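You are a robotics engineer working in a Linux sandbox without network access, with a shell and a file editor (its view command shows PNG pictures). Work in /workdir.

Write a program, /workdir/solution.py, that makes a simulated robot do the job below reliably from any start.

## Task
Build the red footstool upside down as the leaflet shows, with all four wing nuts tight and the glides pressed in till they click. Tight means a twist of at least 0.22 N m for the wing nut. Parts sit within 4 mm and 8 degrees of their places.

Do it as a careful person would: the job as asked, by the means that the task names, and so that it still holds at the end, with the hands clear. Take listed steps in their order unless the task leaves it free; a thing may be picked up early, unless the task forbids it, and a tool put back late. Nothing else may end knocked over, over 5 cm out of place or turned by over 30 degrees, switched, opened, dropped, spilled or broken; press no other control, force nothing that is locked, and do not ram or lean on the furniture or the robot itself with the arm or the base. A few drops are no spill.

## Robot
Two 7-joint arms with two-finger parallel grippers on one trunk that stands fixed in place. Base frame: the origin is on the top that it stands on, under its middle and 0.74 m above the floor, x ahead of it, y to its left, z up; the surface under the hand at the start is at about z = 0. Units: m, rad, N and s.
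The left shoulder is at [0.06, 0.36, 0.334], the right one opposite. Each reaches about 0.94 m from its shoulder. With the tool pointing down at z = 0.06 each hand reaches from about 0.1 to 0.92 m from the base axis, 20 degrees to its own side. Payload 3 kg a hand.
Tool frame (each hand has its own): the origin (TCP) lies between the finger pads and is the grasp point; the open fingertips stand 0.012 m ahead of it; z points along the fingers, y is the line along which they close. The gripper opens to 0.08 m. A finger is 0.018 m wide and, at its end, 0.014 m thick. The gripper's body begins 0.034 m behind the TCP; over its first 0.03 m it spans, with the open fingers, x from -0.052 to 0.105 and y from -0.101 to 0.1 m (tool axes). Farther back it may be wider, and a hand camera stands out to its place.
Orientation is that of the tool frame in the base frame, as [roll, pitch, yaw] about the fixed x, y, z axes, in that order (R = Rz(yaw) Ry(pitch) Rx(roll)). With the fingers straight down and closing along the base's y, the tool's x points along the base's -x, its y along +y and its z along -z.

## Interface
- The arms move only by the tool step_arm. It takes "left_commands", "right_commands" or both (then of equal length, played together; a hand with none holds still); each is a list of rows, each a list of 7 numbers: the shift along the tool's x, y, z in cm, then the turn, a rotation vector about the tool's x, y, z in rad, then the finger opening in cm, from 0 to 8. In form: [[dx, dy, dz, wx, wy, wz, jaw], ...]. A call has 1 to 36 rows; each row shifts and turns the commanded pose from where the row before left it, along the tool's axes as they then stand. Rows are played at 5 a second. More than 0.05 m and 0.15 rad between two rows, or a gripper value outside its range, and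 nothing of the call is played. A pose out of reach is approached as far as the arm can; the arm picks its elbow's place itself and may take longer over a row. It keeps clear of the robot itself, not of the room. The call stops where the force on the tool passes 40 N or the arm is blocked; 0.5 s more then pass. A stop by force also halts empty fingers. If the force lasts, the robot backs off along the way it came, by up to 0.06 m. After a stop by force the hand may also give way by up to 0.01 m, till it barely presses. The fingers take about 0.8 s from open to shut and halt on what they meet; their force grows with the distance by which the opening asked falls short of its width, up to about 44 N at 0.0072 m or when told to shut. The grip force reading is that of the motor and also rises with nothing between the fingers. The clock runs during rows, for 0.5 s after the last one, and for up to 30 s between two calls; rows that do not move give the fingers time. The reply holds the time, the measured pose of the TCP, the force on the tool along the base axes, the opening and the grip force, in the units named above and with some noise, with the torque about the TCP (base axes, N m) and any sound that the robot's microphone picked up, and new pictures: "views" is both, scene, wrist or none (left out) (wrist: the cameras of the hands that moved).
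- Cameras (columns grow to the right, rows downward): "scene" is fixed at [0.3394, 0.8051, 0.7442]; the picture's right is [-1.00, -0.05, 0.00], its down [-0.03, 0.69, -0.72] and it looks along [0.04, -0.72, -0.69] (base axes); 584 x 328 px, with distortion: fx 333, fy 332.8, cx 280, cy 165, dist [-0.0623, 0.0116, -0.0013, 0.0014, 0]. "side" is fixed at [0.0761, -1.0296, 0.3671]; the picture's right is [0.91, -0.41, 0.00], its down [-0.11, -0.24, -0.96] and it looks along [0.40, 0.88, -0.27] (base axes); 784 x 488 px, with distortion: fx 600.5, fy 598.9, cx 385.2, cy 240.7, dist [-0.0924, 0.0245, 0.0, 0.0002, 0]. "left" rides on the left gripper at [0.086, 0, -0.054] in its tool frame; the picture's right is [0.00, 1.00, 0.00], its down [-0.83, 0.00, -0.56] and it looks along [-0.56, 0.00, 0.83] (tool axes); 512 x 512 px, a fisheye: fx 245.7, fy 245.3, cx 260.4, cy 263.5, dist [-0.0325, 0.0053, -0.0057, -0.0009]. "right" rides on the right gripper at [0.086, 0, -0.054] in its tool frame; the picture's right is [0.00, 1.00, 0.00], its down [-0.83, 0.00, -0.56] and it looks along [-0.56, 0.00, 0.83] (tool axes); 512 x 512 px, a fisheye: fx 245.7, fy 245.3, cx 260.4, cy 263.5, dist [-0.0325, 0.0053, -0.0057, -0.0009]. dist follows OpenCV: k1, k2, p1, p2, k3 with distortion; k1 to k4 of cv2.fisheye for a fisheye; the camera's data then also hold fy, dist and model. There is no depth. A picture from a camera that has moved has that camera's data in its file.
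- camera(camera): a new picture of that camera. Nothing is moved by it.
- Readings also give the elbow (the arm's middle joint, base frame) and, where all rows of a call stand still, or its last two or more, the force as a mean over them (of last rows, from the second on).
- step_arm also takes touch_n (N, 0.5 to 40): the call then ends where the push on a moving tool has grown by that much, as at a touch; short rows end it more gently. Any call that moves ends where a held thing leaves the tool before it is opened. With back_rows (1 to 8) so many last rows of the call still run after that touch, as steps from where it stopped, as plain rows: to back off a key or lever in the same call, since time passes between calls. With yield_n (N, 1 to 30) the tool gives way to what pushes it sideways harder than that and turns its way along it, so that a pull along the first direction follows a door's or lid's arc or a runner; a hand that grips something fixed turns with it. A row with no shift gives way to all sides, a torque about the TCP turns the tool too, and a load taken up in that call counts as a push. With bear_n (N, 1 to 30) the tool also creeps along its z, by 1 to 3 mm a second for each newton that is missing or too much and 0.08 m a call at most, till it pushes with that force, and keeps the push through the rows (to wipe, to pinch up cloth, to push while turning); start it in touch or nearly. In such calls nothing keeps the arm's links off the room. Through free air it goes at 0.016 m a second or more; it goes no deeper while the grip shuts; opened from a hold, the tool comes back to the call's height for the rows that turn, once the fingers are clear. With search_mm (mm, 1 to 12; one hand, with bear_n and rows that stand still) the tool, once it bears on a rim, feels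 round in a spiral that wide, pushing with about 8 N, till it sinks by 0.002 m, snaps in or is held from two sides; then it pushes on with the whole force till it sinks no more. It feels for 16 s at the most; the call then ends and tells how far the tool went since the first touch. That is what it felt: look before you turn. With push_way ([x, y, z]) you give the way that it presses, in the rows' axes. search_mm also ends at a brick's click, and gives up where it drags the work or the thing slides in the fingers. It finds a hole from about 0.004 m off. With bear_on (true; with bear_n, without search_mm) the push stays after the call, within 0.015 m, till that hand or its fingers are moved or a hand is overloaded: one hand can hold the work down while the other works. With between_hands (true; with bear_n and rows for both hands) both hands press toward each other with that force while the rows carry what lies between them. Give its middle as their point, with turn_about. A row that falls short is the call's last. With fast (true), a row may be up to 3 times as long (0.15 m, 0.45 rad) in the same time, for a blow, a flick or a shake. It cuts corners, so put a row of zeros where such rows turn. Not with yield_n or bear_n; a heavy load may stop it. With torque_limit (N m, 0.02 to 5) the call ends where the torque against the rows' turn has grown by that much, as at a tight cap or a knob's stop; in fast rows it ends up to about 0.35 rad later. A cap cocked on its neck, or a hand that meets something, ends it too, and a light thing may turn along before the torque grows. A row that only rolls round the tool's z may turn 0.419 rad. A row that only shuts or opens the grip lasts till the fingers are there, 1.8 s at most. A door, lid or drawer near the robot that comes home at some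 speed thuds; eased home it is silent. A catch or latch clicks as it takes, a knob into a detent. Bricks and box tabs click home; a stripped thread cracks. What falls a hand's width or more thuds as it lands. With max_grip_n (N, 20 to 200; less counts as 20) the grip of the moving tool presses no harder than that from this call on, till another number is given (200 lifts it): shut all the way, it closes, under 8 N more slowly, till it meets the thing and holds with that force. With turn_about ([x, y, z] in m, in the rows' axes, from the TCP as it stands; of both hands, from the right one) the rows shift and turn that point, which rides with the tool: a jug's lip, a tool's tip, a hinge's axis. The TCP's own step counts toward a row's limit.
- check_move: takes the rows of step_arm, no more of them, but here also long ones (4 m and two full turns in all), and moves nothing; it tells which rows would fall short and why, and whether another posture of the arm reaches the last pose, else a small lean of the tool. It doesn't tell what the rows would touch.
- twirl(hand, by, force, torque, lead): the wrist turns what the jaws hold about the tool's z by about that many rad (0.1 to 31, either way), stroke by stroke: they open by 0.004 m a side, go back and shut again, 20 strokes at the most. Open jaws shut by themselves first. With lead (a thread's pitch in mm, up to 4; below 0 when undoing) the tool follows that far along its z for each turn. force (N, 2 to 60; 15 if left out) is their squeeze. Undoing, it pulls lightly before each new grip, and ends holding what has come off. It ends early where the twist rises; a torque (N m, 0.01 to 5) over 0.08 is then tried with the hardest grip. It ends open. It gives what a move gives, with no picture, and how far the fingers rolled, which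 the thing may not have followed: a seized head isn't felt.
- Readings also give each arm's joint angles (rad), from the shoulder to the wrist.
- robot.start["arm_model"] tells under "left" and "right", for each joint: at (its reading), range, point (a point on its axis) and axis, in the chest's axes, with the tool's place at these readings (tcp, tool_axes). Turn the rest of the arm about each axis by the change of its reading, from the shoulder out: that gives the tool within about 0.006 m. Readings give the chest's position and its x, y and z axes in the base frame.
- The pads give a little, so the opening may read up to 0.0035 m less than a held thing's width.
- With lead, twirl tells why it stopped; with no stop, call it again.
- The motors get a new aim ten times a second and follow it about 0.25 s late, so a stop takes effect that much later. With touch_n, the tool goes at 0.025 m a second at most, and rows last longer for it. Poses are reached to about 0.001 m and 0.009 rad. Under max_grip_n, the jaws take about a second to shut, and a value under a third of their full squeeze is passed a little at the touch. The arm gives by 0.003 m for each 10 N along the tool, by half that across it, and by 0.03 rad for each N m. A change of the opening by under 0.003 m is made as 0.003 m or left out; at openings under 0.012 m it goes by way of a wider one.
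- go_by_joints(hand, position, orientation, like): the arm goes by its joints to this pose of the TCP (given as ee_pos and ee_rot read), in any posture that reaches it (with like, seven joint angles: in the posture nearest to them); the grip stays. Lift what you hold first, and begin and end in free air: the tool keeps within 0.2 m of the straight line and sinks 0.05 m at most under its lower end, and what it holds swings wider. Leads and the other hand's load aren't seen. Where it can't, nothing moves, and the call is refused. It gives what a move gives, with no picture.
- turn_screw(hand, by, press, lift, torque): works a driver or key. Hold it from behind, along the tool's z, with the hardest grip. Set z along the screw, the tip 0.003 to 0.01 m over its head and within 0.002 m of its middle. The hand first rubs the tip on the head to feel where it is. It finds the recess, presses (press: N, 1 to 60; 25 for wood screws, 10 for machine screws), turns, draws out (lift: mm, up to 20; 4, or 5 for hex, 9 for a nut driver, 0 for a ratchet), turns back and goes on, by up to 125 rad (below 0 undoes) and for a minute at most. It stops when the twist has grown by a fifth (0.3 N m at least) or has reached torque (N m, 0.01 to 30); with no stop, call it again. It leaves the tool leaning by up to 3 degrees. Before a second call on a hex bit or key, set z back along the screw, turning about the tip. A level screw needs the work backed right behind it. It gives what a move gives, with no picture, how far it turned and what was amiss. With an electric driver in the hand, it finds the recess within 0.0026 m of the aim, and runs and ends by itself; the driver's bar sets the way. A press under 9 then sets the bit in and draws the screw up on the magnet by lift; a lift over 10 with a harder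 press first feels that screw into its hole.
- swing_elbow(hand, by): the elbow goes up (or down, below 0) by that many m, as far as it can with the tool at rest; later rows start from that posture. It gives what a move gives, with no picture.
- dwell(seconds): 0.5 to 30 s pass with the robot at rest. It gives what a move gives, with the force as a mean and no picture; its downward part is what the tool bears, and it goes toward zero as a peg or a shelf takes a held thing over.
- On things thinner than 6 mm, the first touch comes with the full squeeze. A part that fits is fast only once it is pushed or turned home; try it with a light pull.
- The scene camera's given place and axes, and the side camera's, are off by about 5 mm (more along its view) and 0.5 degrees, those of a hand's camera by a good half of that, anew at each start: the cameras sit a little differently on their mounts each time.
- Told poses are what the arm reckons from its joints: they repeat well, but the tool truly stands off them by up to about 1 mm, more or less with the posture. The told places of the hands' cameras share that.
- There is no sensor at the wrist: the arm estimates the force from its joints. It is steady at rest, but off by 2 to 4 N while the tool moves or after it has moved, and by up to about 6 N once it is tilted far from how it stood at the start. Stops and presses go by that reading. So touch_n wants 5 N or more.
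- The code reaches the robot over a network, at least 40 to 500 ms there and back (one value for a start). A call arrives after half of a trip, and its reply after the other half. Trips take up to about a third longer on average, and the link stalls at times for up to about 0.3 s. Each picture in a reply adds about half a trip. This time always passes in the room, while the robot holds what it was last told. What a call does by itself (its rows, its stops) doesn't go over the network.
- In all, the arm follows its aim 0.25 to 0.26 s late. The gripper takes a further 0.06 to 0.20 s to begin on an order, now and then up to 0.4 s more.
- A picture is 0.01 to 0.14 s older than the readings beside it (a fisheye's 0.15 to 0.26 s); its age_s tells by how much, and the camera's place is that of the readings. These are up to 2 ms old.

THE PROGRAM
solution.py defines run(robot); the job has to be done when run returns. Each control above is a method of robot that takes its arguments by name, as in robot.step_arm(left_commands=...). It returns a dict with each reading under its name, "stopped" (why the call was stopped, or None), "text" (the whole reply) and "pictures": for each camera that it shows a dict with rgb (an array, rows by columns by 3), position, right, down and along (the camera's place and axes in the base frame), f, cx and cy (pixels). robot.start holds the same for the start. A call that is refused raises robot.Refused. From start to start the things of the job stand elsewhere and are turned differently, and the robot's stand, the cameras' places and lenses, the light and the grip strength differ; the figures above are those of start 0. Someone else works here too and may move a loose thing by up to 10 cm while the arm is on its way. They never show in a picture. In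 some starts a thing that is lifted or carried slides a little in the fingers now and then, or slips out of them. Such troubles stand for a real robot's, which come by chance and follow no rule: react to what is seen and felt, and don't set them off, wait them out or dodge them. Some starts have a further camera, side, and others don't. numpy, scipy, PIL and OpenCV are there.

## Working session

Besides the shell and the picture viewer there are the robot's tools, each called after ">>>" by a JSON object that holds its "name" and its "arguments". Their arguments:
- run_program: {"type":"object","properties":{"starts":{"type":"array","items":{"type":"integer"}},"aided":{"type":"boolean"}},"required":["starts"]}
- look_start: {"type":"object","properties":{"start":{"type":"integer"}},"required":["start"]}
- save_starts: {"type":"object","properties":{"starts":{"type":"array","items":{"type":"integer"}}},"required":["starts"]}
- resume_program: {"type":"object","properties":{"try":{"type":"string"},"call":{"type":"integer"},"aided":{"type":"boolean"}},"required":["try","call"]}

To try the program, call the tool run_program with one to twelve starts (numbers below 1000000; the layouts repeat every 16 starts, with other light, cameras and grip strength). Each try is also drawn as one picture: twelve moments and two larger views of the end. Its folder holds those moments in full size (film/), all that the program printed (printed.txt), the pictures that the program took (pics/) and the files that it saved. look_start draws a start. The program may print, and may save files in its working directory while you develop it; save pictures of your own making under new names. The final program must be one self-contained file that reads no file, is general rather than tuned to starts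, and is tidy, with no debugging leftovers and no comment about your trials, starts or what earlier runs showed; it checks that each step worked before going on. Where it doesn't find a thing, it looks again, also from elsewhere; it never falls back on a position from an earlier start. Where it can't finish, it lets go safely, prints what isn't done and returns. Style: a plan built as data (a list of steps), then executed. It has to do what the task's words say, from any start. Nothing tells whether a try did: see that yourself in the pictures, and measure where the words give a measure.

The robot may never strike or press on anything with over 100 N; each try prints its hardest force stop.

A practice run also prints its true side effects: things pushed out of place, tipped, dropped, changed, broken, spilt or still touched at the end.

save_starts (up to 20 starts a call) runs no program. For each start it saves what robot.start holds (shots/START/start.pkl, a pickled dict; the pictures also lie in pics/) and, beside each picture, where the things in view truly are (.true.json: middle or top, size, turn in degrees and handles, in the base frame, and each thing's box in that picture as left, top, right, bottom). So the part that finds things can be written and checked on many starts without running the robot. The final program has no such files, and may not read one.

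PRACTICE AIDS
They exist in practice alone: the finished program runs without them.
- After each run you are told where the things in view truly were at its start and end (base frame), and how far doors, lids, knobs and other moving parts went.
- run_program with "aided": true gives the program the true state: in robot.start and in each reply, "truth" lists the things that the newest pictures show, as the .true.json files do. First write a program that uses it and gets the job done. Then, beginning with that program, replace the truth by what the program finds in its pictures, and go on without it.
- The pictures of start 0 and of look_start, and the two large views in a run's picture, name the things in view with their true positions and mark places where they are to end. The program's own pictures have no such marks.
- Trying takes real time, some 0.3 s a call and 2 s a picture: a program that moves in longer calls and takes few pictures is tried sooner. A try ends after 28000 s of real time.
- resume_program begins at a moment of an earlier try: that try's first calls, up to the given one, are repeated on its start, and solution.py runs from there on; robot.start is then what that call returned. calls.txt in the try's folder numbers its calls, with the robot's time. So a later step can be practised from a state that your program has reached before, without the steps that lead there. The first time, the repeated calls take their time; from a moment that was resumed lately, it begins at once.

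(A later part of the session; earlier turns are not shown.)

```bash
cd /workdir && sed -n 10,62p src/20_shapes.py; cat src/60_plan.py
```

```text
        self.frames = np.array([p[0] for p in self.pieces]).reshape(-1, 4, 4)
        self.half = np.array([p[1] for p in self.pieces]).reshape(-1, 3)
        self.round = np.array([p[2] for p in self.pieces], bool)
        self.into = inv(self.frames)
        signs = np.array(list(itertools.product((-1, 1), repeat=3)))
        self.corners = apply(self.frames, signs * self.half[:, None]).reshape(-1, 3)

    def __add__(self, other):
        return Solids(self.pieces + other.pieces)

    def moved(self, T):
        return Solids((T @ frame, half, is_round) for frame, half, is_round in self.pieces)

    def distance(self, points):
        """The signed distance of points from the union."""
        local = np.abs(apply(self.into, points))
        over = local - self.half[:, None]
        over[self.round, :, 0] = np.hypot(local[self.round, :, 0], local[self.round, :, 1]) - self.half[self.round, :1]
        over[self.round, :, 1] = -1
        return (norm(np.maximum(over, 0)) + np.minimum(over.max(-1), 0)).min(0)

    def nearest(self, points):
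        """The distance of the nearest of these points, if it is within 4 cm."""
        points = points[((points > self.corners.min(0) - 0.04) & (points < self.corners.max(0) + 0.04)).all(1)]
        if len(points) > 400:
            rough = self.distance(points[::7])
            centres = points[::7][np.argsort(rough)[:12]]
            points = points[cKDTree(centres).query(points, distance_upper_bound=0.02)[0] < 1]
        return self.distance(points).min() if len(points) else 0.04

    def hides(self, points, eye, grow=-0.0003):
        """Which points lie behind the union, seen from the eye."""
        start = apply(self.into, points)
        way, half = apply(self.into, eye[None]) - start + 1e-12, self.half[:, None] + grow
        a, b = (-half - start) / way, (half - start) / way
        enter, leave = np.minimum(a, b).max(-1), np.maximum(a, b).min(-1)
        s, w = start[self.round, :, :2], way[self.round, :, :2]
        ww = (w * w).sum(-1)
        middle = -(s * w).sum(-1) / ww
        reach = middle ** 2 - ((s * s).sum(-1) - half[self.round, :, 0] ** 2) / ww
        reach = np.sign(reach) * np.sqrt(np.abs(reach))
        enter[self.round] = np.maximum(enter[self.round], middle - reach)
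        leave[self.round] = np.minimum(leave[self.round], middle + reach)
        return ((enter < leave) & (leave > 0) & (enter < 1)).any(0)

    def surface(self, step):
        """Points on the union's surface, at most this far apart, and their normals."""
        points, normals = [], []
        for frame, half, is_round in self.pieces:
            line = [np.linspace(-h, h, int(np.ceil(2 * h / step)) + 1) for h in half]
            faces = [(k, s) for k in ((2,) if is_round else (0, 1, 2)) for s in (-1, 1)]
            for k, s in faces:
                p = np.stack(np.meshgrid(*line[:k], [s * half[k]], *line[k + 1:]), -1).reshape(-1, 3)


# ---------------------------------------------------------------- grasps, and the choice of a way to move a part

class Grasp(NamedTuple):
    T: np.ndarray   # the tool's pose in the part's frame
    width: float
    cost: float = 0.0


TIPS = np.array([(-9, 0, 12), (9, 0, 12), (-9, 0, -8), (9, 0, -8)]) * MM


def grasps(rest, width, points, depths=(0,), yaws=(0, 180), steepest=70, floors=(1, 3), cost=0.0):
    """Grasps at points (x, z in mm) of a part that rests in this pose, raised to keep the fingertips over a floor."""
    out = []
    for (x, z), depth, yaw, pitch in itertools.product(points, depths, yaws, range(-steepest, steepest + 1, 10)):
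        T = hand_down(apply(rest, (x * MM, 0, z * MM)), yaw * DEG, pitch * DEG) @ at(z=-depth)
        lifts = list(dict.fromkeys(max(0, floor - apply(T, TIPS)[:, 2].min() / MM) for floor in floors))
        out += [Grasp(inv(rest) @ raised(T, lift * MM), width * MM, cost + depth / 30 + abs(lift - lifts[0]) / 10) for lift in lifts]
    return out


def along(z, *xs):
    return [(x, z) for x in sorted({s * x for x in xs for s in (-1, 1)})]


def rail_grasps(rail, xs, end):
    upright, *flat, inverted = RESTS[rail]
    return grasps(upright, RAIL, along(41, *xs), (0, 5, 10), cost=0.3) + grasps(upright, RAIL, along(30, *xs[:2])) \
        + grasps(inverted, RAIL, along(8, 0, 35)) \
        + [g for rest in flat for g in grasps(rest, RAIL_TOP, along(RAIL_TOP / 2, xs[0], end))]


def cleat_grasps(cleat, end):
    upright, *on_edge = RESTS[cleat]
    return grasps(upright, CLEAT, along(6, 0, 12, 20, 26, 32, end)) \
        + [g for rest in on_edge for g in grasps(rest, CLEAT_TOP, along(6, 0, end), (6,))]


GRASPS = {
    LEG: grasps(UPRIGHT, BEAD, [(0, 152)], (0, 4), ROUND, 90) + grasps(UPRIGHT, BEAD, [(0, 169)], (0, 5), ROUND, 90, cost=0.5)
    + grasps(UPRIGHT, 27, [(0, 100)], (0, 4), ROUND, 90, cost=0.1),
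    LONG_RAIL: rail_grasps(LONG_RAIL, (0, 15, 22, 28, 35), 70),
    NOTCHED_RAIL: rail_grasps(NOTCHED_RAIL, (30, 40), 40) + [  # and those with which the camera passes over a leg
        Grasp(turned(Z, half) @ hand_down((-x * MM, 0, z * MM), 0, pitch * DEG), RAIL * MM, (z - 47) / 5) for half in (0, np.pi)
        for x, z, pitch in ((45, 47, 20), (45, 49, 20), (43, 49, 17), (41, 51, 15), (41, 53, 15), (36, 54, 10))],
    LONG_CLEAT: cleat_grasps(LONG_CLEAT, 95),
    SHORT_CLEAT: cleat_grasps(SHORT_CLEAT, 65),
    NUT: grasps(UPRIGHT, 13.5, [(0, 7)]) + grasps(UPRIGHT, 13.5, [(0, 7)], yaws=(-20, 20, 160, 200), cost=0.4)
    + [g for rest in RESTS[NUT] for g in grasps(rest, WINGS, [(0, 15)], yaws=(90, 270), cost=0.8)],
    GLIDE: grasps(UPRIGHT, CAP, [(0, 16)], (0, 4), steepest=90, floors=(12, 9))
    + grasps(RESTS[GLIDE][-1], CAP, [(0, 16)]) + grasps(RESTS[GLIDE][-1], STEM, [(0, 5)], floors=(11,), cost=0.3),
}
HOVER = 0.065  # a part is looked at from this far above its grasp
REGRASP = 2.5  # what it costs to set a part down on the way


@dataclass(eq=False)
class Site:
    """A pose where a part is taken or left, the height from which the hand comes, and how far the part falls by itself."""
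    T: np.ndarray
    high: float = HOVER
    drop: float = 0.0
    cost: float = 0.0
    body: Body = None
    seat: object = None


class Stop(NamedTuple):
    """A site, and the posture above it from which a hand with a certain grasp comes down by high."""
    site: Site
    posture: np.ndarray
    high: float


class Move(NamedTuple):
    cost: float
    arm: Arm
    grasp: Grasp
    start: Stop
    goal: Stop


class Access:
    """What it costs each hand to come to each of some sites with each grasp: guessed at first, worked out on demand."""

    def __init__(self, planner, sites, spare):
        self.planner, self.sites, self.spare, self.stops = planner, sites, spare, {}
        self.cost = np.stack([planner.guess(raised(site.T, site.drop)) + site.cost for site in sites], -1)
        self.open = np.ones(self.cost.shape, np.float32)

    def work_out(self, a, g, s):
        planner, site, grasp = self.planner, self.sites[s], self.planner.grasps[g]
        arm, part = planner.arms[a], apply(raised(site.T, site.drop), planner.shape.cloud)
        T, opening = raised(site.T, site.drop) @ grasp.T, grasp.width + self.spare
        high = site.high - site.drop + max(0, part[:, 2].max() - T[2, 3] - 0.01)
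        hand, but = hand_solids(opening), [site.body] if site.body else planner.bodies
        key = T[:3].round(4).tobytes(), round(high, 3), opening, site.body
        if key not in planner.shafts:
            heights = np.arange(0.017 * (grasp is planner.present), high, 0.017)
            clear = all(hand.nearest(apply(inv(raised(T, h)), part)) > 0.001 for h in heights)
            planner.shafts[key] = planner.rooms[arm].shaft(T, high, hand_solids(opening, grasp.width), but) if clear else np.inf
        if planner.shafts[key] == np.inf:
            self.cost[:, g, s] = np.inf
            return 1
        if (arm, key) not in planner.postures:
            planner.postures[arm, key] = planner.rooms[arm].posture(T, high, hand, arm.q)
        cost, posture = planner.postures[arm, key]
        self.cost[a, g, s] += cost + planner.shafts[key]
        self.open[a, g, s], self.stops[a, g, s] = 0, Stop(site, posture, high)
        return 5


class Planner:
    """Finds the hands and grasps that bring one of some like parts to a goal, if need be by setting it down in between."""

    def __init__(self, rooms, active, bodies, mishaps):
        self.rooms, self.arms, self.active, self.bodies, self.mishaps = rooms, list(rooms), active, bodies, mishaps
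        self.shape, self.shafts, self.postures = bodies[0].shape, {}, {}
        self.present = Grasp(inv(active.in_hand), active.width + 0.001)
        self.grasps = GRASPS[self.shape] + [self.present] * bool(active.held)
        self.tools, widths, self.costs = map(np.array, zip(*self.grasps))
        corners = {width: hand_solids(width + SPARE).corners for width in set(widths)}
        self.corners = np.float32(apply(self.tools, np.array([corners[width] for width in widths])))
        self.levers = self.shape.cloud.mean(0) - self.tools[:, :3, 3]
        self.first = Access(self, [Site(T, cost=0.3 * (1 - b.score), body=b) for b in bodies for T in twins(b)], SPARE)
        self.first.cost += [[[0.3 * (arm is not active)]] for arm in self.arms]
        if active.held:
            held = self.arms.index(active), len(self.grasps) - 1, 0
            self.first.cost[:] = np.inf
            self.first.cost[held], self.first.open[held], self.first.stops[held] = 0, 0, None

    def guess(self, T):
        """What each grasp of a part in this pose is likely to cost each hand."""
        tools = T @ self.tools
        tilt = np.arccos(-tools[:, 2, 2].clip(-1, 1))
        cost = 0.6 * tilt + 0.4 * tilt ** 2 + 0.15 * (tools[:, 2, 0] < -0.4) + 3 * np.abs(tools[:, 2, 1]) + 8 * norm(self.levers @ T[:2, :3].T)
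        for mishap in self.mishaps:
            cost += np.exp(-(norm(tools[:, :3, 3] - mishap[:3, 3]) / 0.015) ** 2 - ((tools - mishap)[:, :3, :3] ** 2).sum((1, 2)) / 0.3)
        fine = (tilt < 1.7) & (np.abs(tools[:, 2, 1]) < 0.6)
        fine[fine] = (self.corners[fine] @ np.float32(T[2, :3])).min(1) + T[2, 3] > 0.0003
        spans = np.array([norm(tools[:, :2, 3] - 0.2 * tools[:, :2, 2] - arm.chain.shoulder[:2]) for arm in self.arms])
        return np.float32(np.where(fine & (spans < 0.84), cost + np.abs(spans - 0.5) + 12 * (0.34 - spans).clip(0), np.inf))

    def cheapest(self, moves, doubt):
        """The cheapest chain of moves as far as is known, with doubt added for each end that is only guessed."""
        reach, trail = 0.0, []
        for take, leave in moves:
            taken = take.cost + doubt * take.open + reach
            left = ((taken.min(2) + np.float32(self.costs))[..., None] + leave.cost + doubt * leave.open).reshape(-1, len(leave.sites))
            reach = left.min(0)
            trail.append((take, leave, taken, left))
        s, ends = reach.argmin(), []
        for take, leave, taken, left in trail[::-1]:
            a, g = np.unravel_index(left[:, s].argmin(), taken.shape[:2])
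            ends = [(take, (a, g, taken[a, g].argmin())), (leave, (a, g, s))] + ends
            s = ends[0][1][2]
        return reach.min() + REGRASP * (len(moves) - 1), ends

    def route(self, moves, limit=np.inf):
        """The first move of a good chain, given as pairs of accesses for taking and leaving, or None."""
        effort = 0
        while effort < 4000:
            cost, ends = self.cheapest(moves, 0.35 + effort / 400)
            guessed = [(access, index) for access, index in ends[-1:] + ends[:-1] if access.open[index]]
            if cost - len(guessed) * effort / 400 >= limit:
                return None
            if not guessed:
                (take, start), (leave, goal) = ends[:2]
                return Move(cost, self.arms[start[0]], self.grasps[start[1]], take.stops[start], leave.stops[goal])
            effort += guessed[0][0].work_out(*guessed[0][1])
        return None

    def best(self, goals, spots):
        """The first move towards one of the goals; spots gives the sites where the part may be set down."""
        last = Access(self, goals, LET_GO)
        move = self.route([(self.first, last)])
        sites = spots() if not move or move.cost > 2 * REGRASP + 1 else []
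        if sites:
            down, up = Access(self, sites, LET_GO), Access(self, [Site(site.T) for site in sites], SPARE)
            move = self.route([(self.first, down), (up, last)], move.cost if move else np.inf) or move \
                or self.route([(self.first, down), (up, down), (up, last)])
        return move
```

```bash
cd /workdir && cat src/70_shop.py src/75_seats.py
```

```text
# ---------------------------------------------------------------- the workplace: what is known of it, and looking at it

STAND = Shape('stand', None, [rod(108, (0, 64), at(-3)), rod(80, (64, 90), at(-3)), box((-105, 73), 56, (88, 112)),
                              box(56, 56, (0, 900), at(-3, 0, 105) @ turned(Y, -0.25))], step=0.008)
UNSEEN = Shape('unseen', None, [box((-100, 860), 1700, (230, 232)), box((600, 860), 1100, (300, 302))], step=0.02)
NEXT_TABLE = Shape('next table', None, [box((-50, 800), 340, (60, 62)), box((540, 800), 270, (0, 280))], step=0.015)
SURVEY = [((0.60, 0.36, 0.36), 30, 25), ((0.45, 0.10, 0.34), -80, 20), ((0.22, 0.05, 0.36), -80, 34),
          ((0.44, 0.12, 0.34), 80, 10), ((0.35, 0.54, 0.34), 80, 30)]  # the left hand's place, yaw and pitch
LOOKOUTS = [np.array([x, y, 0]) for x in (0.14, 0.36, 0.56) for y in (-0.55, -0.28, 0, 0.28, 0.55)]
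PARKED = np.array([1.05, -0.8, 0, 0.9, 0, 1.6, -0.5])
PARTS = [LEG, LONG_RAIL, LONG_CLEAT, SHORT_CLEAT, NOTCHED_RAIL, NUT, GLIDE]
SEEN = 0.5  # the score from which a thing counts as found


class Workplace:
    """The two arms and the things on the table."""

    def __init__(self, robot):
        self.arms, self.rng = [Arm(robot, hand) for hand in HANDS], np.random.default_rng(0)
        self.active, self.bodies, self.built = self.arms[0], [], {}
        self.fixed = [Body(STAND, np.eye(4)), Body(UNSEEN, np.eye(4))]
        self.ends, self.hints = (-0.72, 0.72), []

    @property
    def top(self):
        return next(b for b in self.bodies if b.shape is TOP)

    @property
    def things(self):
        return self.bodies + self.fixed[:1]

    def loose(self, shape):
        return [b for b in self.bodies if b.shape is shape and b not in self.built.values()]

    def lacks(self, shape):
        return sum(b.shape is shape for b in self.bodies) < STOCK[shape]

    def lose(self, body):
        self.bodies.remove(body)
        self.hints.append(Body(body.shape, body.T, 1.0))

    def other(self, arm):
        return self.arms[1 - self.arms.index(arm)]

    def room(self, arm):
        """What the arm has to keep clear of while the other one is parked."""
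        other = copy.copy(self.other(arm))
        other.q = PARKED
        return Room(arm, other, [b for b in self.bodies if b is not arm.held] + self.fixed)

    def follow_path(self, arm, q):
        for _ in range(6):
            room = Room(arm, self.other(arm), [b for b in self.bodies if b is not arm.held] + self.fixed)
            path = Passage(room, arm.q, q, arm.gripper, arm.load, self.rng).search() if np.abs(arm.q - q).max() > 0.01 else []
            if path is None:
                break
            if all(arm.swing(station, room) for station in path) or np.less(gap(arm.T, arm.chain.frames(q)[7]), (0.003, 0.03)).all():
                return
        arm.barred.append(q)
        raise Trouble(f'the {arm.hand} arm finds no free path')

    def travel(self, arm, q):
        """Brings the arm to a posture, once the other one is parked."""
        if np.abs(self.other(arm).q - PARKED).max() > 0.3:
            self.follow_path(self.other(arm), PARKED)
        self.active = arm
        self.follow_path(arm, q)

    def look(self, arm):
        reply = arm.play([arm.aim] * 2, views='wrist')
        balls = [np.column_stack([a.chain.balls(a.chain.frames(a.q)), BALL_RADIUS])[:-3 if a is arm else None] for a in self.arms]
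        balls += [BASE_BALLS + (*a.chain.shoulder[:2], 0, 0) for a in self.arms]
        balls.append(np.column_stack([apply(self.other(arm).T, HAND_BALLS[:, :3]), HAND_BALLS[:, 3]]))
        if arm.hand not in reply['pictures']:
            raise Trouble(f'the {arm.hand} camera gave no picture')
        return View(reply['pictures'][arm.hand], arm.lens, arm.T, arm.width, np.concatenate(balls))

    def look_from(self, arm, q):
        self.travel(arm, q)
        return self.look(arm)

    def look_around(self, place, high=0.24):
        """Up to three views of a place from different sides, by the hand that suits it best."""
        choices = []
        for arm in [self.active] if self.active.held else self.arms:
            room, solids, stops = self.room(arm), arm.solids, []
            for yaw, (lean, rise) in itertools.product(ROUND, ((0.4, 0), (0.6, 0.08))):
                T = hand_down((*place[:2], high + rise), yaw * DEG) @ pose((lean * (high + rise + 0.054) - 0.086, 0, 0))
                cost, q = room.posture(T, 0, arm.gripper, arm.q) if room.around_tool(T, solids) > 0.02 else (np.inf, None)
                stops += [(cost + 4 * rise + 0.25 * np.abs(q - arm.q).max(), apply(T, (0.086, 0, 0)), q)] if cost < 3 else []
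            chosen = [min(stops, key=lambda stop: stop[0])] if stops else []
            while chosen and len(chosen) < 3:
                chosen.append(min(stops, key=lambda s: s[0] - 20 * min(0.6 * high, *(norm(s[1] - c[1]) for c in chosen))))
            if chosen:
                spread = min(norm(a[1] - b[1]) for a, b in itertools.combinations(chosen, 2))
                choices.append((sum(c[0] for c in chosen) - 30 * min(spread, 0.6 * high) + (arm is not self.active), arm, chosen))
        if not choices:
            raise Trouble('no hand reaches a place to look from')
        _, arm, chosen = min(choices, key=lambda choice: choice[0])
        order = min(itertools.permutations(q for _, _, q in chosen), key=lambda qs: np.abs(np.diff([arm.q, *qs], axis=0)).max(1).sum())
        return [self.look_from(arm, q) for q in order]

    def search(self, shapes, views, region, least=SEEN):
        self.hints += discover(shapes, views, self.bodies, self.fixed[:1], region, self.rng, least)
        self.hints = [hint for hint in self.hints if self.lacks(hint.shape)]

    def refit(self, body, views, *leeways):
        """Fits a known body anew, with a later leeway only where that matches clearly better; gives the fitted copy."""
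        others = [b for b in self.things if b is not body]
        trials = [fit(Body(body.shape, body.T), views, others, free) for free in leeways]
        return max(enumerate(trials), key=lambda trial: trial[1].score - 0.08 * trial[0])[1]

    def shift_top(self, T):
        for body in self.built.values():
            body.T = T @ inv(self.top.T) @ body.T
        self.top.T = T

    def see_top(self, views):
        """Fits the top anew, and moves what is built on it along; tells whether it was seen."""
        self.shift_top(pose((*self.top.T[:2, 3], 0), Z * yaw_of(self.top.T)))
        stool = [self.top, *self.built.values()]
        others = [b for b in self.things if b not in stool]
        rough = fit(Body(Assembly(stool), self.top.T), views, others, leeway((6, 6, 0.7), (0.2, 0.2, 2)))
        stayed, moved = (fit(Body(TOP, T), views, others + stool[1:], leeway((1, 1, 0.5), (0.2, 0.2, 0.3)), coarse=False)
                         for T in (self.top.T, rough.T))
        shifted = stayed.score < 0.7 and np.greater(gap(rough.T, self.top.T), (0.003, 0.02)).any()
        seen = moved if shifted or moved.score > stayed.score + 0.08 else stayed
        if max(seen.score, rough.score) > 0.4:
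            self.shift_top(seen.T)
        return max(seen.score, rough.score) > 0.4

    def find_top(self, views):
        """Looks for the top anywhere on the table."""
        found = []
        discover([TOP], views, found, self.fixed[:1], ((0, -0.6, 0.05), (0.8, 0.6, 0.085)), self.rng, 0.2)
        if not found:
            raise Trouble('the top is not to be seen')
        return found[0]

    def review(self, place, high=0.24):
        """Looks around a place, checks the things that should be there, and searches it for those that are missing."""
        views = self.look_around(place, high)
        if norm(place[:2] - self.top.T[:2, 3]) < 0.25 and not self.see_top(views) and not self.active.held:
            T = self.find_top(views).T
            self.shift_top(T @ turned(Z, np.pi * (T[:3, 0] @ self.top.T[:3, 0] < 0)))
            self.see_top(views)
        for body in [b for shape in PARTS + [PLATE, BAR] for b in self.loose(shape) if b is not self.active.held]:
            others = [b for b in self.things if b is not body]
            if norm(body.middle[:2] - place[:2]) < 0.2 and sum(v.shows(body.middle[None], others)[0] for v in views) > 1:
                seen = self.refit(body, views, ON_TABLE if on_table(body) else ANYHOW)
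                body.T = seen.T
                if seen.score < SEEN - 0.1:
                    self.lose(body)
        self.hints = [hint for hint in self.hints if norm(hint.middle[:2] - place[:2]) > 0.06]
        self.search([PLATE, BAR] + PARTS, views, ((*(place[:2] - 0.3), 0), (*(place[:2] + 0.3), 0.26)))
        return views

    def find(self, shape, effort):
        """Looks for what is lacking of a shape at so many places at the most, the likeliest first."""
        last = max((h for h in self.hints if h.shape is shape), key=lambda h: h.score, default=self.top).middle
        places = sorted(LOOKOUTS, key=lambda place: norm(place - last))
        for k in range(effort):
            hint = max((h for h in self.hints if h.shape is shape and h.score > 0.3), key=lambda h: h.score, default=None)
            if not self.lacks(shape):
                return
            if hint and k % 3 < 2:
                self.hints.remove(hint)
                self.review(hint.middle, 0.24 if k == 0 else 0.16)
            else:
                places.append(places.pop(0))
                self.review(places[-1])

    def survey(self):
        """Finds the things on the table, and how the cameras sit on the hands."""
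        views = []
        for arm, side in zip(self.arms, (1, -1)):
            for (x, y, z), yaw, pitch in SURVEY:
                T = hand_down((x, y * side, z), yaw * side * DEG, pitch * DEG)
                views.append(self.look_from(arm, self.room(arm).posture(T, 0, arm.gripper, arm.q)[1]))
            balance(views[-len(SURVEY):])
        self.ends = table_ends(views)
        region = (-0.07, self.ends[0], 0), (0.8, self.ends[1], 0.2)
        self.bodies = [self.find_top(views)]
        calibrate(self.bodies, views, self.things, (6, 5, 4, 3, 2.5, 2, 1.5))
        self.search([LEAFLET], views, ((0.4, self.ends[0], 0), (WALL, self.ends[1], 0.22)), 0.3)
        self.search([PLATE, LEG, LONG_RAIL, BAR, LONG_CLEAT, SHORT_CLEAT, NOTCHED_RAIL], views, region)
        calibrate([b for b in self.bodies if on_table(b) and b.shape is not LEAFLET], views, self.things, (2.5, 2, 1.5, 1.3))
        self.search([NUT, GLIDE], views, region)
        self.fixed[1:] = [Body(NEXT_TABLE, pose((0, y + 0.22 * np.sign(y), 0))) for y in self.ends]
        return views


# ---------------------------------------------------------------- where the parts go

@dataclass(eq=False)
class Seat:
    """A place in the stool: the part that it takes, and its pose on the top or on the part in the base seat."""
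    shape: Shape
    T: np.ndarray
    high: float            # the part is lowered from this far above it,
    stages: tuple          # meets the stool at these heights,
    drops: tuple = (0.0,)  # and is let go at one of these
    turns: tuple = (0, 180)
    base: object = None


def seat_pose(x, y, z, yaw=0):
    return at(x, y, z) @ turned(Z, yaw * DEG)


LEG_FOOT, RAIL_FOOT, CLEAT_FOOT, CLEAT_RISE, CAUGHT = 55.0, 68.0, 104.0, 12.0, 4.0
ANY_TURN = tuple(range(0, 360, 12))
LEG_SEATS = [Seat(LEG, seat_pose(i * SOCKET_X, j * SOCKET_Y, LEG_FOOT, yaw), 0.04, (0.013,), turns=(0,))
             for i, j, yaw in ((-1, -1, 0), (1, -1, 90), (1, 1, 180), (-1, 1, 270))]
LONG_RAIL_SEATS = [Seat(LONG_RAIL, seat_pose(0, s * SOCKET_Y, RAIL_FOOT), 0.18, (0.0495, 0.0395), (0.0, 0.025)) for s in (-1, 1)]
NOTCHED_RAIL_SEATS = [Seat(NOTCHED_RAIL, seat_pose(s * SOCKET_X, 0, RAIL_FOOT, 90), 0.18, (0.0495, 0.0395), (0.025, 0.032)) for s in (-1, 1)]
LONG_CLEAT_SEATS = [Seat(LONG_CLEAT, seat_pose(0, 0, CLEAT_FOOT), 0.14, (0.022, 0.0116))]
SHORT_CLEAT_SEATS = [Seat(SHORT_CLEAT, seat_pose(0, 0, CLEAT_FOOT + CLEAT_RISE, 90), 0.13, (0.022,))]
NUT_SEATS = [Seat(NUT, seat_pose(x, y, z - CAUGHT), 0.125, (CAUGHT * MM,), turns=ANY_TURN) for x, y, z in STUDS]
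GLIDE_SEATS = [Seat(GLIDE, at(z=LEG_TOP - STEM_TOP), 0.035, (STEM_TOP * MM,), (0.004,), ANY_TURN, leg) for leg in LEG_SEATS]
```

```bash
cd /workdir && cat src/80_job.py
```

```text
# ---------------------------------------------------------------- taking parts and setting them in

HOPS = np.concatenate([np.zeros((2, 3)), ring(6)[[0, 3, 1, 4, 2, 5]] * 0.0013, ring(4) * 0.0025])
PADS = np.array([(x, 0, z) for x in (-7, 0, 7) for z in (-8, 0, 9)]) * MM
LONG_PARTS = (LONG_RAIL, NOTCHED_RAIL, LONG_CLEAT, SHORT_CLEAT)
STANDS = {shape: [UPRIGHT] + [resting(shape, Y, angle) for angle in angles] for shape, angles in (
    (LEG, ()), (LONG_RAIL, (90, -90)), (NOTCHED_RAIL, (90, -90)), (LONG_CLEAT, ()), (SHORT_CLEAT, ()), (NUT, ()), (GLIDE, (50, 90)))}


class Builder(Workplace):
    """Moves parts from the table into the stool."""

    def __init__(self, robot):
        super().__init__(robot)
        self.mishaps, self.clicked, self.upset = [], set(), False

    def target(self, seat):
        return (self.built[seat.base] if seat.base else self.top).T @ seat.T

    def sits(self, body, seat):
        T = inv(self.target(seat)) @ twins(body)[0]
        return any(np.less(gap(T, turned(Z, a * DEG)), (0.004, 0.2)).all() for a in seat.turns)

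    def spots(self, shape):
        """Sites where a part may be set down to be taken anew: on free stretches of the table, a nut also on a leg."""
        xs, ys = np.arange(0.16, 0.62, 0.02), np.arange(self.ends[0] + 0.14, self.ends[1] - 0.14, 0.02)
        places = np.stack(np.meshgrid(xs, ys, [0]), -1).reshape(-1, 3)
        clouds = [apply(b.T, b.shape.cloud) for b in self.things if b is not self.active.held]
        tree = cKDTree(np.concatenate(clouds + [ring(60) * 0.13 + arm.chain.shoulder for arm in self.arms])[:, :2])
        near_base = np.min([norm((places - arm.chain.shoulder)[:, :2]) for arm in self.arms], 0) < 0.2
        worth, sites = tree.query(places[:, :2])[0].clip(max=0.15) - 0.08 * np.abs(places[:, 1]) - near_base, []
        for _ in range(5):
            place = places[worth.argmax()]
            worth[norm(places - place) < 0.15] = -2
            for rest, yaw in itertools.product(STANDS[shape], ROUND):
                T = pose(place, Z * yaw * DEG) @ pose(apply(rest, shape.middle) * (-1, -1, 0)) @ rest
                if tree.query(apply(T, shape.cloud[::9])[:, :2])[0].min() > 0.015:
                    sites += [Site(T, drop=drop, cost=drop / 0.012 + 0.6 * (rest is not UPRIGHT))
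                              for drop in ((0, 0.006, 0.012, 0.018) if shape is GLIDE else (0, 0.003))]
        if shape is NUT:
            sites += [Site(self.built[seat].T @ seat_pose(0, 0, LEG_TOP, yaw), cost=0.4) for seat in LEG_SEATS for yaw in ROUND]
        return sites

    def planner(self, bodies):
        return Planner({arm: self.room(arm) for arm in self.arms}, self.active, bodies, self.mishaps)

    def choose(self, seats):
        """The next move towards one of the seats; parts that lie awkwardly go first, while there is most room."""
        shape = seats[0].shape
        goals = [Site(self.target(seat) @ turned(Z, a * DEG), seat.high, drop, 10 * drop, seat=seat)
                 for seat in seats for a in seat.turns for drop in seat.drops]
        bodies = [self.active.held] if self.active.held else self.loose(shape)
        misplaced = [b for b in bodies if any(overlap(b, Body(shape, goal.T)) > 0.05 for goal in goals)]
        awkward = [b for b in bodies if twins(b)[0][2, 2] < 0.9]
        for group in [misplaced] if misplaced else [awkward, [b for b in bodies if b not in awkward]]:
            move = group and self.planner(group).best(goals, lambda: self.spots(shape))
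            if move:
                return move
        raise Trouble(f"no {shape.name} {'can be brought to its place' if bodies else 'is to be seen'}")

    def see(self, body, views):
        """Fits a loose part anew, which has to be about where it was."""
        free = ON_TABLE if on_table(body) else leeway(1.5, 1.5)
        seen = self.refit(body, views, free, 3 * free)
        if seen.score < 0.3:
            self.lose(body)
            raise Trouble(f'the {body.shape.name} is not where it was')
        if body.shape is LEG:
            turn_to_slots(seen, views, [b for b in self.things if b is not body], bias=0.5)
        body.T, body.score = seen.T, seen.score

    def see_held(self, arm, view, carried=True):
        """Measures how the part sits in the fingers; once it has been carried, it may have slid and swung far."""
        wide = leeway((4, 0.4, 4), (0.7, 5, 1.5), arm.T)
        best = self.refit(arm.held, [view], leeway((1.5, 0.4, 1), (0.7, 1.5, 1.5), arm.T), wide)
        best.score += 0.1
        down, others = unit(-arm.T[2, :3] * (1, 0, 1)), [b for b in self.things if b is not arm.held]
        for slide, swing in itertools.product((0, 0.011, 0.022), (0, -0.27, 0.27) if carried else (0,)):
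            in_hand = turned(Y, swing) @ pose(down * slide) @ arm.in_hand
            if carried and best.score < 0.85 and arm.held.shape.solids.distance(apply(inv(in_hand), PADS)).min() < 0:
                best = max(best, fit(Body(best.shape, arm.T @ in_hand), [view], others, wide), key=lambda b: b.score)
        if best.score > 0.25:
            arm.held.T, arm.in_hand = best.T, inv(arm.T) @ best.T

    def take(self, move):
        """Takes a part and lifts it; tells False, with nothing done, where it stands too far from where it was thought to."""
        arm, grasp, site = move.arm, move.grasp, move.start.site
        body, site.body.T = site.body, site.T
        arm.fingers(grasp.width + SPARE)
        self.travel(arm, move.start.posture)
        for high in (0.03, 0):
            self.see(body, [self.look(arm)])
            if np.greater(gap(body.T @ grasp.T, site.T @ grasp.T), (0.006, 0.15)).any():
                arm.rise()
                return False
            arm.feel(raised(body.T @ grasp.T, high))
        arm.fingers(0)
        if arm.empty or not 0.6 * grasp.width < arm.width < grasp.width + 0.004:
            raise Trouble(f'the fingers missed the {body.shape.name}')
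        arm.held, arm.in_hand = body, inv(grasp.T)
        arm.rise()
        self.see_held(arm, self.look(arm))
        return True

    def leave(self, arm, T):
        """Lets go of the held part, withdraws, and looks whether it stays in this pose."""
        body = arm.held
        arm.let_go()
        body.T = T
        arm.rise()
        return body, self.look(arm)

    def set_down(self, move):
        arm, site = move.arm, move.goal.site
        self.travel(arm, move.goal.posture)
        self.see_held(arm, self.look(arm))
        goal = site.T @ inv(arm.in_hand)
        arm.feel(raised(goal, site.drop + 0.008))
        arm.move(raised(goal, site.drop or -0.002), 0.006, touch_n=6)
        body, view = self.leave(arm, site.T)
        self.see(body, [view])

    def put_aside(self):
        body = self.active.held
        move = self.planner([body]).best(self.spots(body.shape), list)
        if not move:
            raise Trouble(f'there is no room to set the {body.shape.name} down')
        self.set_down(move)

    def see_base(self, seat, view):
        """Fits anew what a seat belongs to."""
        seen = self.see_top([view])
        if seat.base:
            leg = self.refit(self.built[seat.base], [view], leeway((1.5, 1.5, 0.7), (0.7, 0.7, 1)))
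            self.built[seat.base].T, seen = leg.T, leg.score > 0.4
        if not seen:
            raise Trouble('the stool is not where it was')

    def push_in(self, arm, goal, seat, drop):
        """Lowers the held part into its seat by feel; tells whether it went in."""
        for force in (8, 20):
            arm.move(raised(goal, drop or -0.002 - force / 3000), 0.008, touch_n=force)
            high = arm.T[2, 3] - goal[2, 3]
            if seat.shape is NUT:
                arm.move(raised(arm.aim, 0.007), 0.005, touch_n=7)
                return arm.T[2, 3] - goal[2, 3] - high < 0.003 and abs(high) < 0.006
            if high < drop + 0.003 or high > seat.stages[-1] - 0.003:
                break
        return high < drop + 0.003

    def wiggle_in(self, arm, goal, seat, stage):
        """Circles a long part down past an edge, on which it would swing unfelt; tells whether both its ends are in."""
        circle = [pose(way * 0.002) @ raised(goal, stage + 0.0025 - k * 0.0002) for k, way in enumerate(np.tile(ring(6), (5, 1)))]
        arm.play(circle + [raised(goal, stage - h) for h in (0.004, 0.005, 0.006)], touch_n=14)
        self.see_held(arm, self.look(arm), carried=False)
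        ends = apply(inv(self.target(seat)) @ twins(arm.held)[0], np.outer((-1, 1), X * seat.shape.cloud[:, 0].max()))
        return ends[:, 2].max() < stage - 0.0025

    def insert(self, move):
        """Brings the held part into a seat, unless what is seen on the way calls for another plan."""
        arm, site, seat = move.arm, move.goal.site, move.goal.site.seat
        turn, stages, hops = inv(self.target(seat)) @ site.T, list(seat.stages), list(HOPS)

        def sight(carried):
            view = self.look(arm)
            self.see_held(arm, view, carried)
            self.see_base(seat, view)
            return aim()

        def aim():
            return pose(hops[0]) @ self.target(seat) @ turn @ inv(arm.in_hand)

        def astray(goal, leeway):
            return np.greater(gap(goal, site.T @ move.grasp.T), leeway).any()

        self.travel(arm, move.goal.posture)
        goal, clicks = sight(carried=True), arm.clicks
        if astray(goal, (0.005, 0.08)):
            return
        arm.reach(raised(goal, move.goal.high + site.drop))
        arm.feel(raised(goal, stages[0] + 0.008))
        goal = sight(carried=True)
        while stages:
            if astray(goal, (0.008, 0.15)):
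                return arm.rise()
            arm.feel(raised(goal, stages[0] + 0.004))
            if self.wiggle_in(arm, goal, seat, stages[0]) if seat.shape in LONG_PARTS else self.push_in(arm, goal, seat, site.drop):
                goal, stages = aim(), stages[1:]
                continue
            arm.reach(raised(goal, stages[0] + 0.005), 0.03)
            if len(hops) == 1:
                arm.rise()
                self.mishaps.append(site.T @ move.grasp.T)
                self.put_aside()
                raise Trouble(f'the {seat.shape.name} does not go in')
            hops.pop(0)
            goal = sight(carried=False)
        if seat.shape in LONG_PARTS:
            self.push_in(arm, goal, seat, site.drop)
        self.clicked |= {seat} if arm.clicks > clicks else set()
        body, view = self.leave(arm, self.target(seat) @ turn)
        self.see_base(seat, view)
        body.T = self.target(seat) @ turn
        seen = self.refit(body, [view], leeway((1, 1, 0.2 + site.drop / MM * (seat.shape is GLIDE)), (0.3, 0.3, 1.5)))
        if seen.score < 0.33:
            raise Trouble(f'the {seat.shape.name} is not to be seen in its place')
        body.T = seen.T

    def set_in(self, seats):
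        """Fills one of the seats, and gives that seat once its part has been seen in it."""
        shape = seats[0].shape
        for attempt in range(10):
            if not self.active.held:
                for body, seat in itertools.product(self.loose(shape), seats):
                    if self.sits(body, seat):
                        self.built[seat] = body
                        return seat
                if self.lacks(shape) and not (attempt and self.loose(shape)):
                    self.find(shape, 3 if self.loose(shape) else 8)
                    continue
            move = self.choose(seats)
            if move.arm.held or self.take(move):
                (self.insert if move.goal.site.seat else self.set_down)(move)
        raise Trouble(f'the {shape.name} does not get to its place')

    def lay_out(self, shapes):
        """Finds the top and the parts, and makes sure of the side on which each leg has its slots."""
        views = self.survey()
        for shape in PARTS:
            self.find(shape, 2)
        for leg in self.loose(LEG):
            if turn_to_slots(leg, views, self.things) < 0.6:
                turn_to_slots(leg, views + self.look_around(leg.middle), self.things)
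        return shapes[0]

    def recover(self):
        """After trouble: frees the hand, withdraws it, and looks what has become of the things around it."""
        arm, self.upset = self.active, False
        place = arm.T[:3, 3]
        if arm.held and arm.empty:
            self.lose(arm.held)
            arm.held = None
        elif arm.width > arm.opening + 0.002 and not arm.held:
            arm.let_go()
        if arm.ceiling > place[2] + 0.01:
            self.mishaps.append(arm.aim)
        arm.rise()
        if arm.held:
            self.see_held(arm, self.look(arm))
        if self.bodies:
            self.review(place)

    def stand_back(self, postures):
        """Sets down what a hand still holds, and parks both arms."""
        if self.active.held:
            self.put_aside()
        self.travel(self.active, postures[0])
        return postures[0]
```

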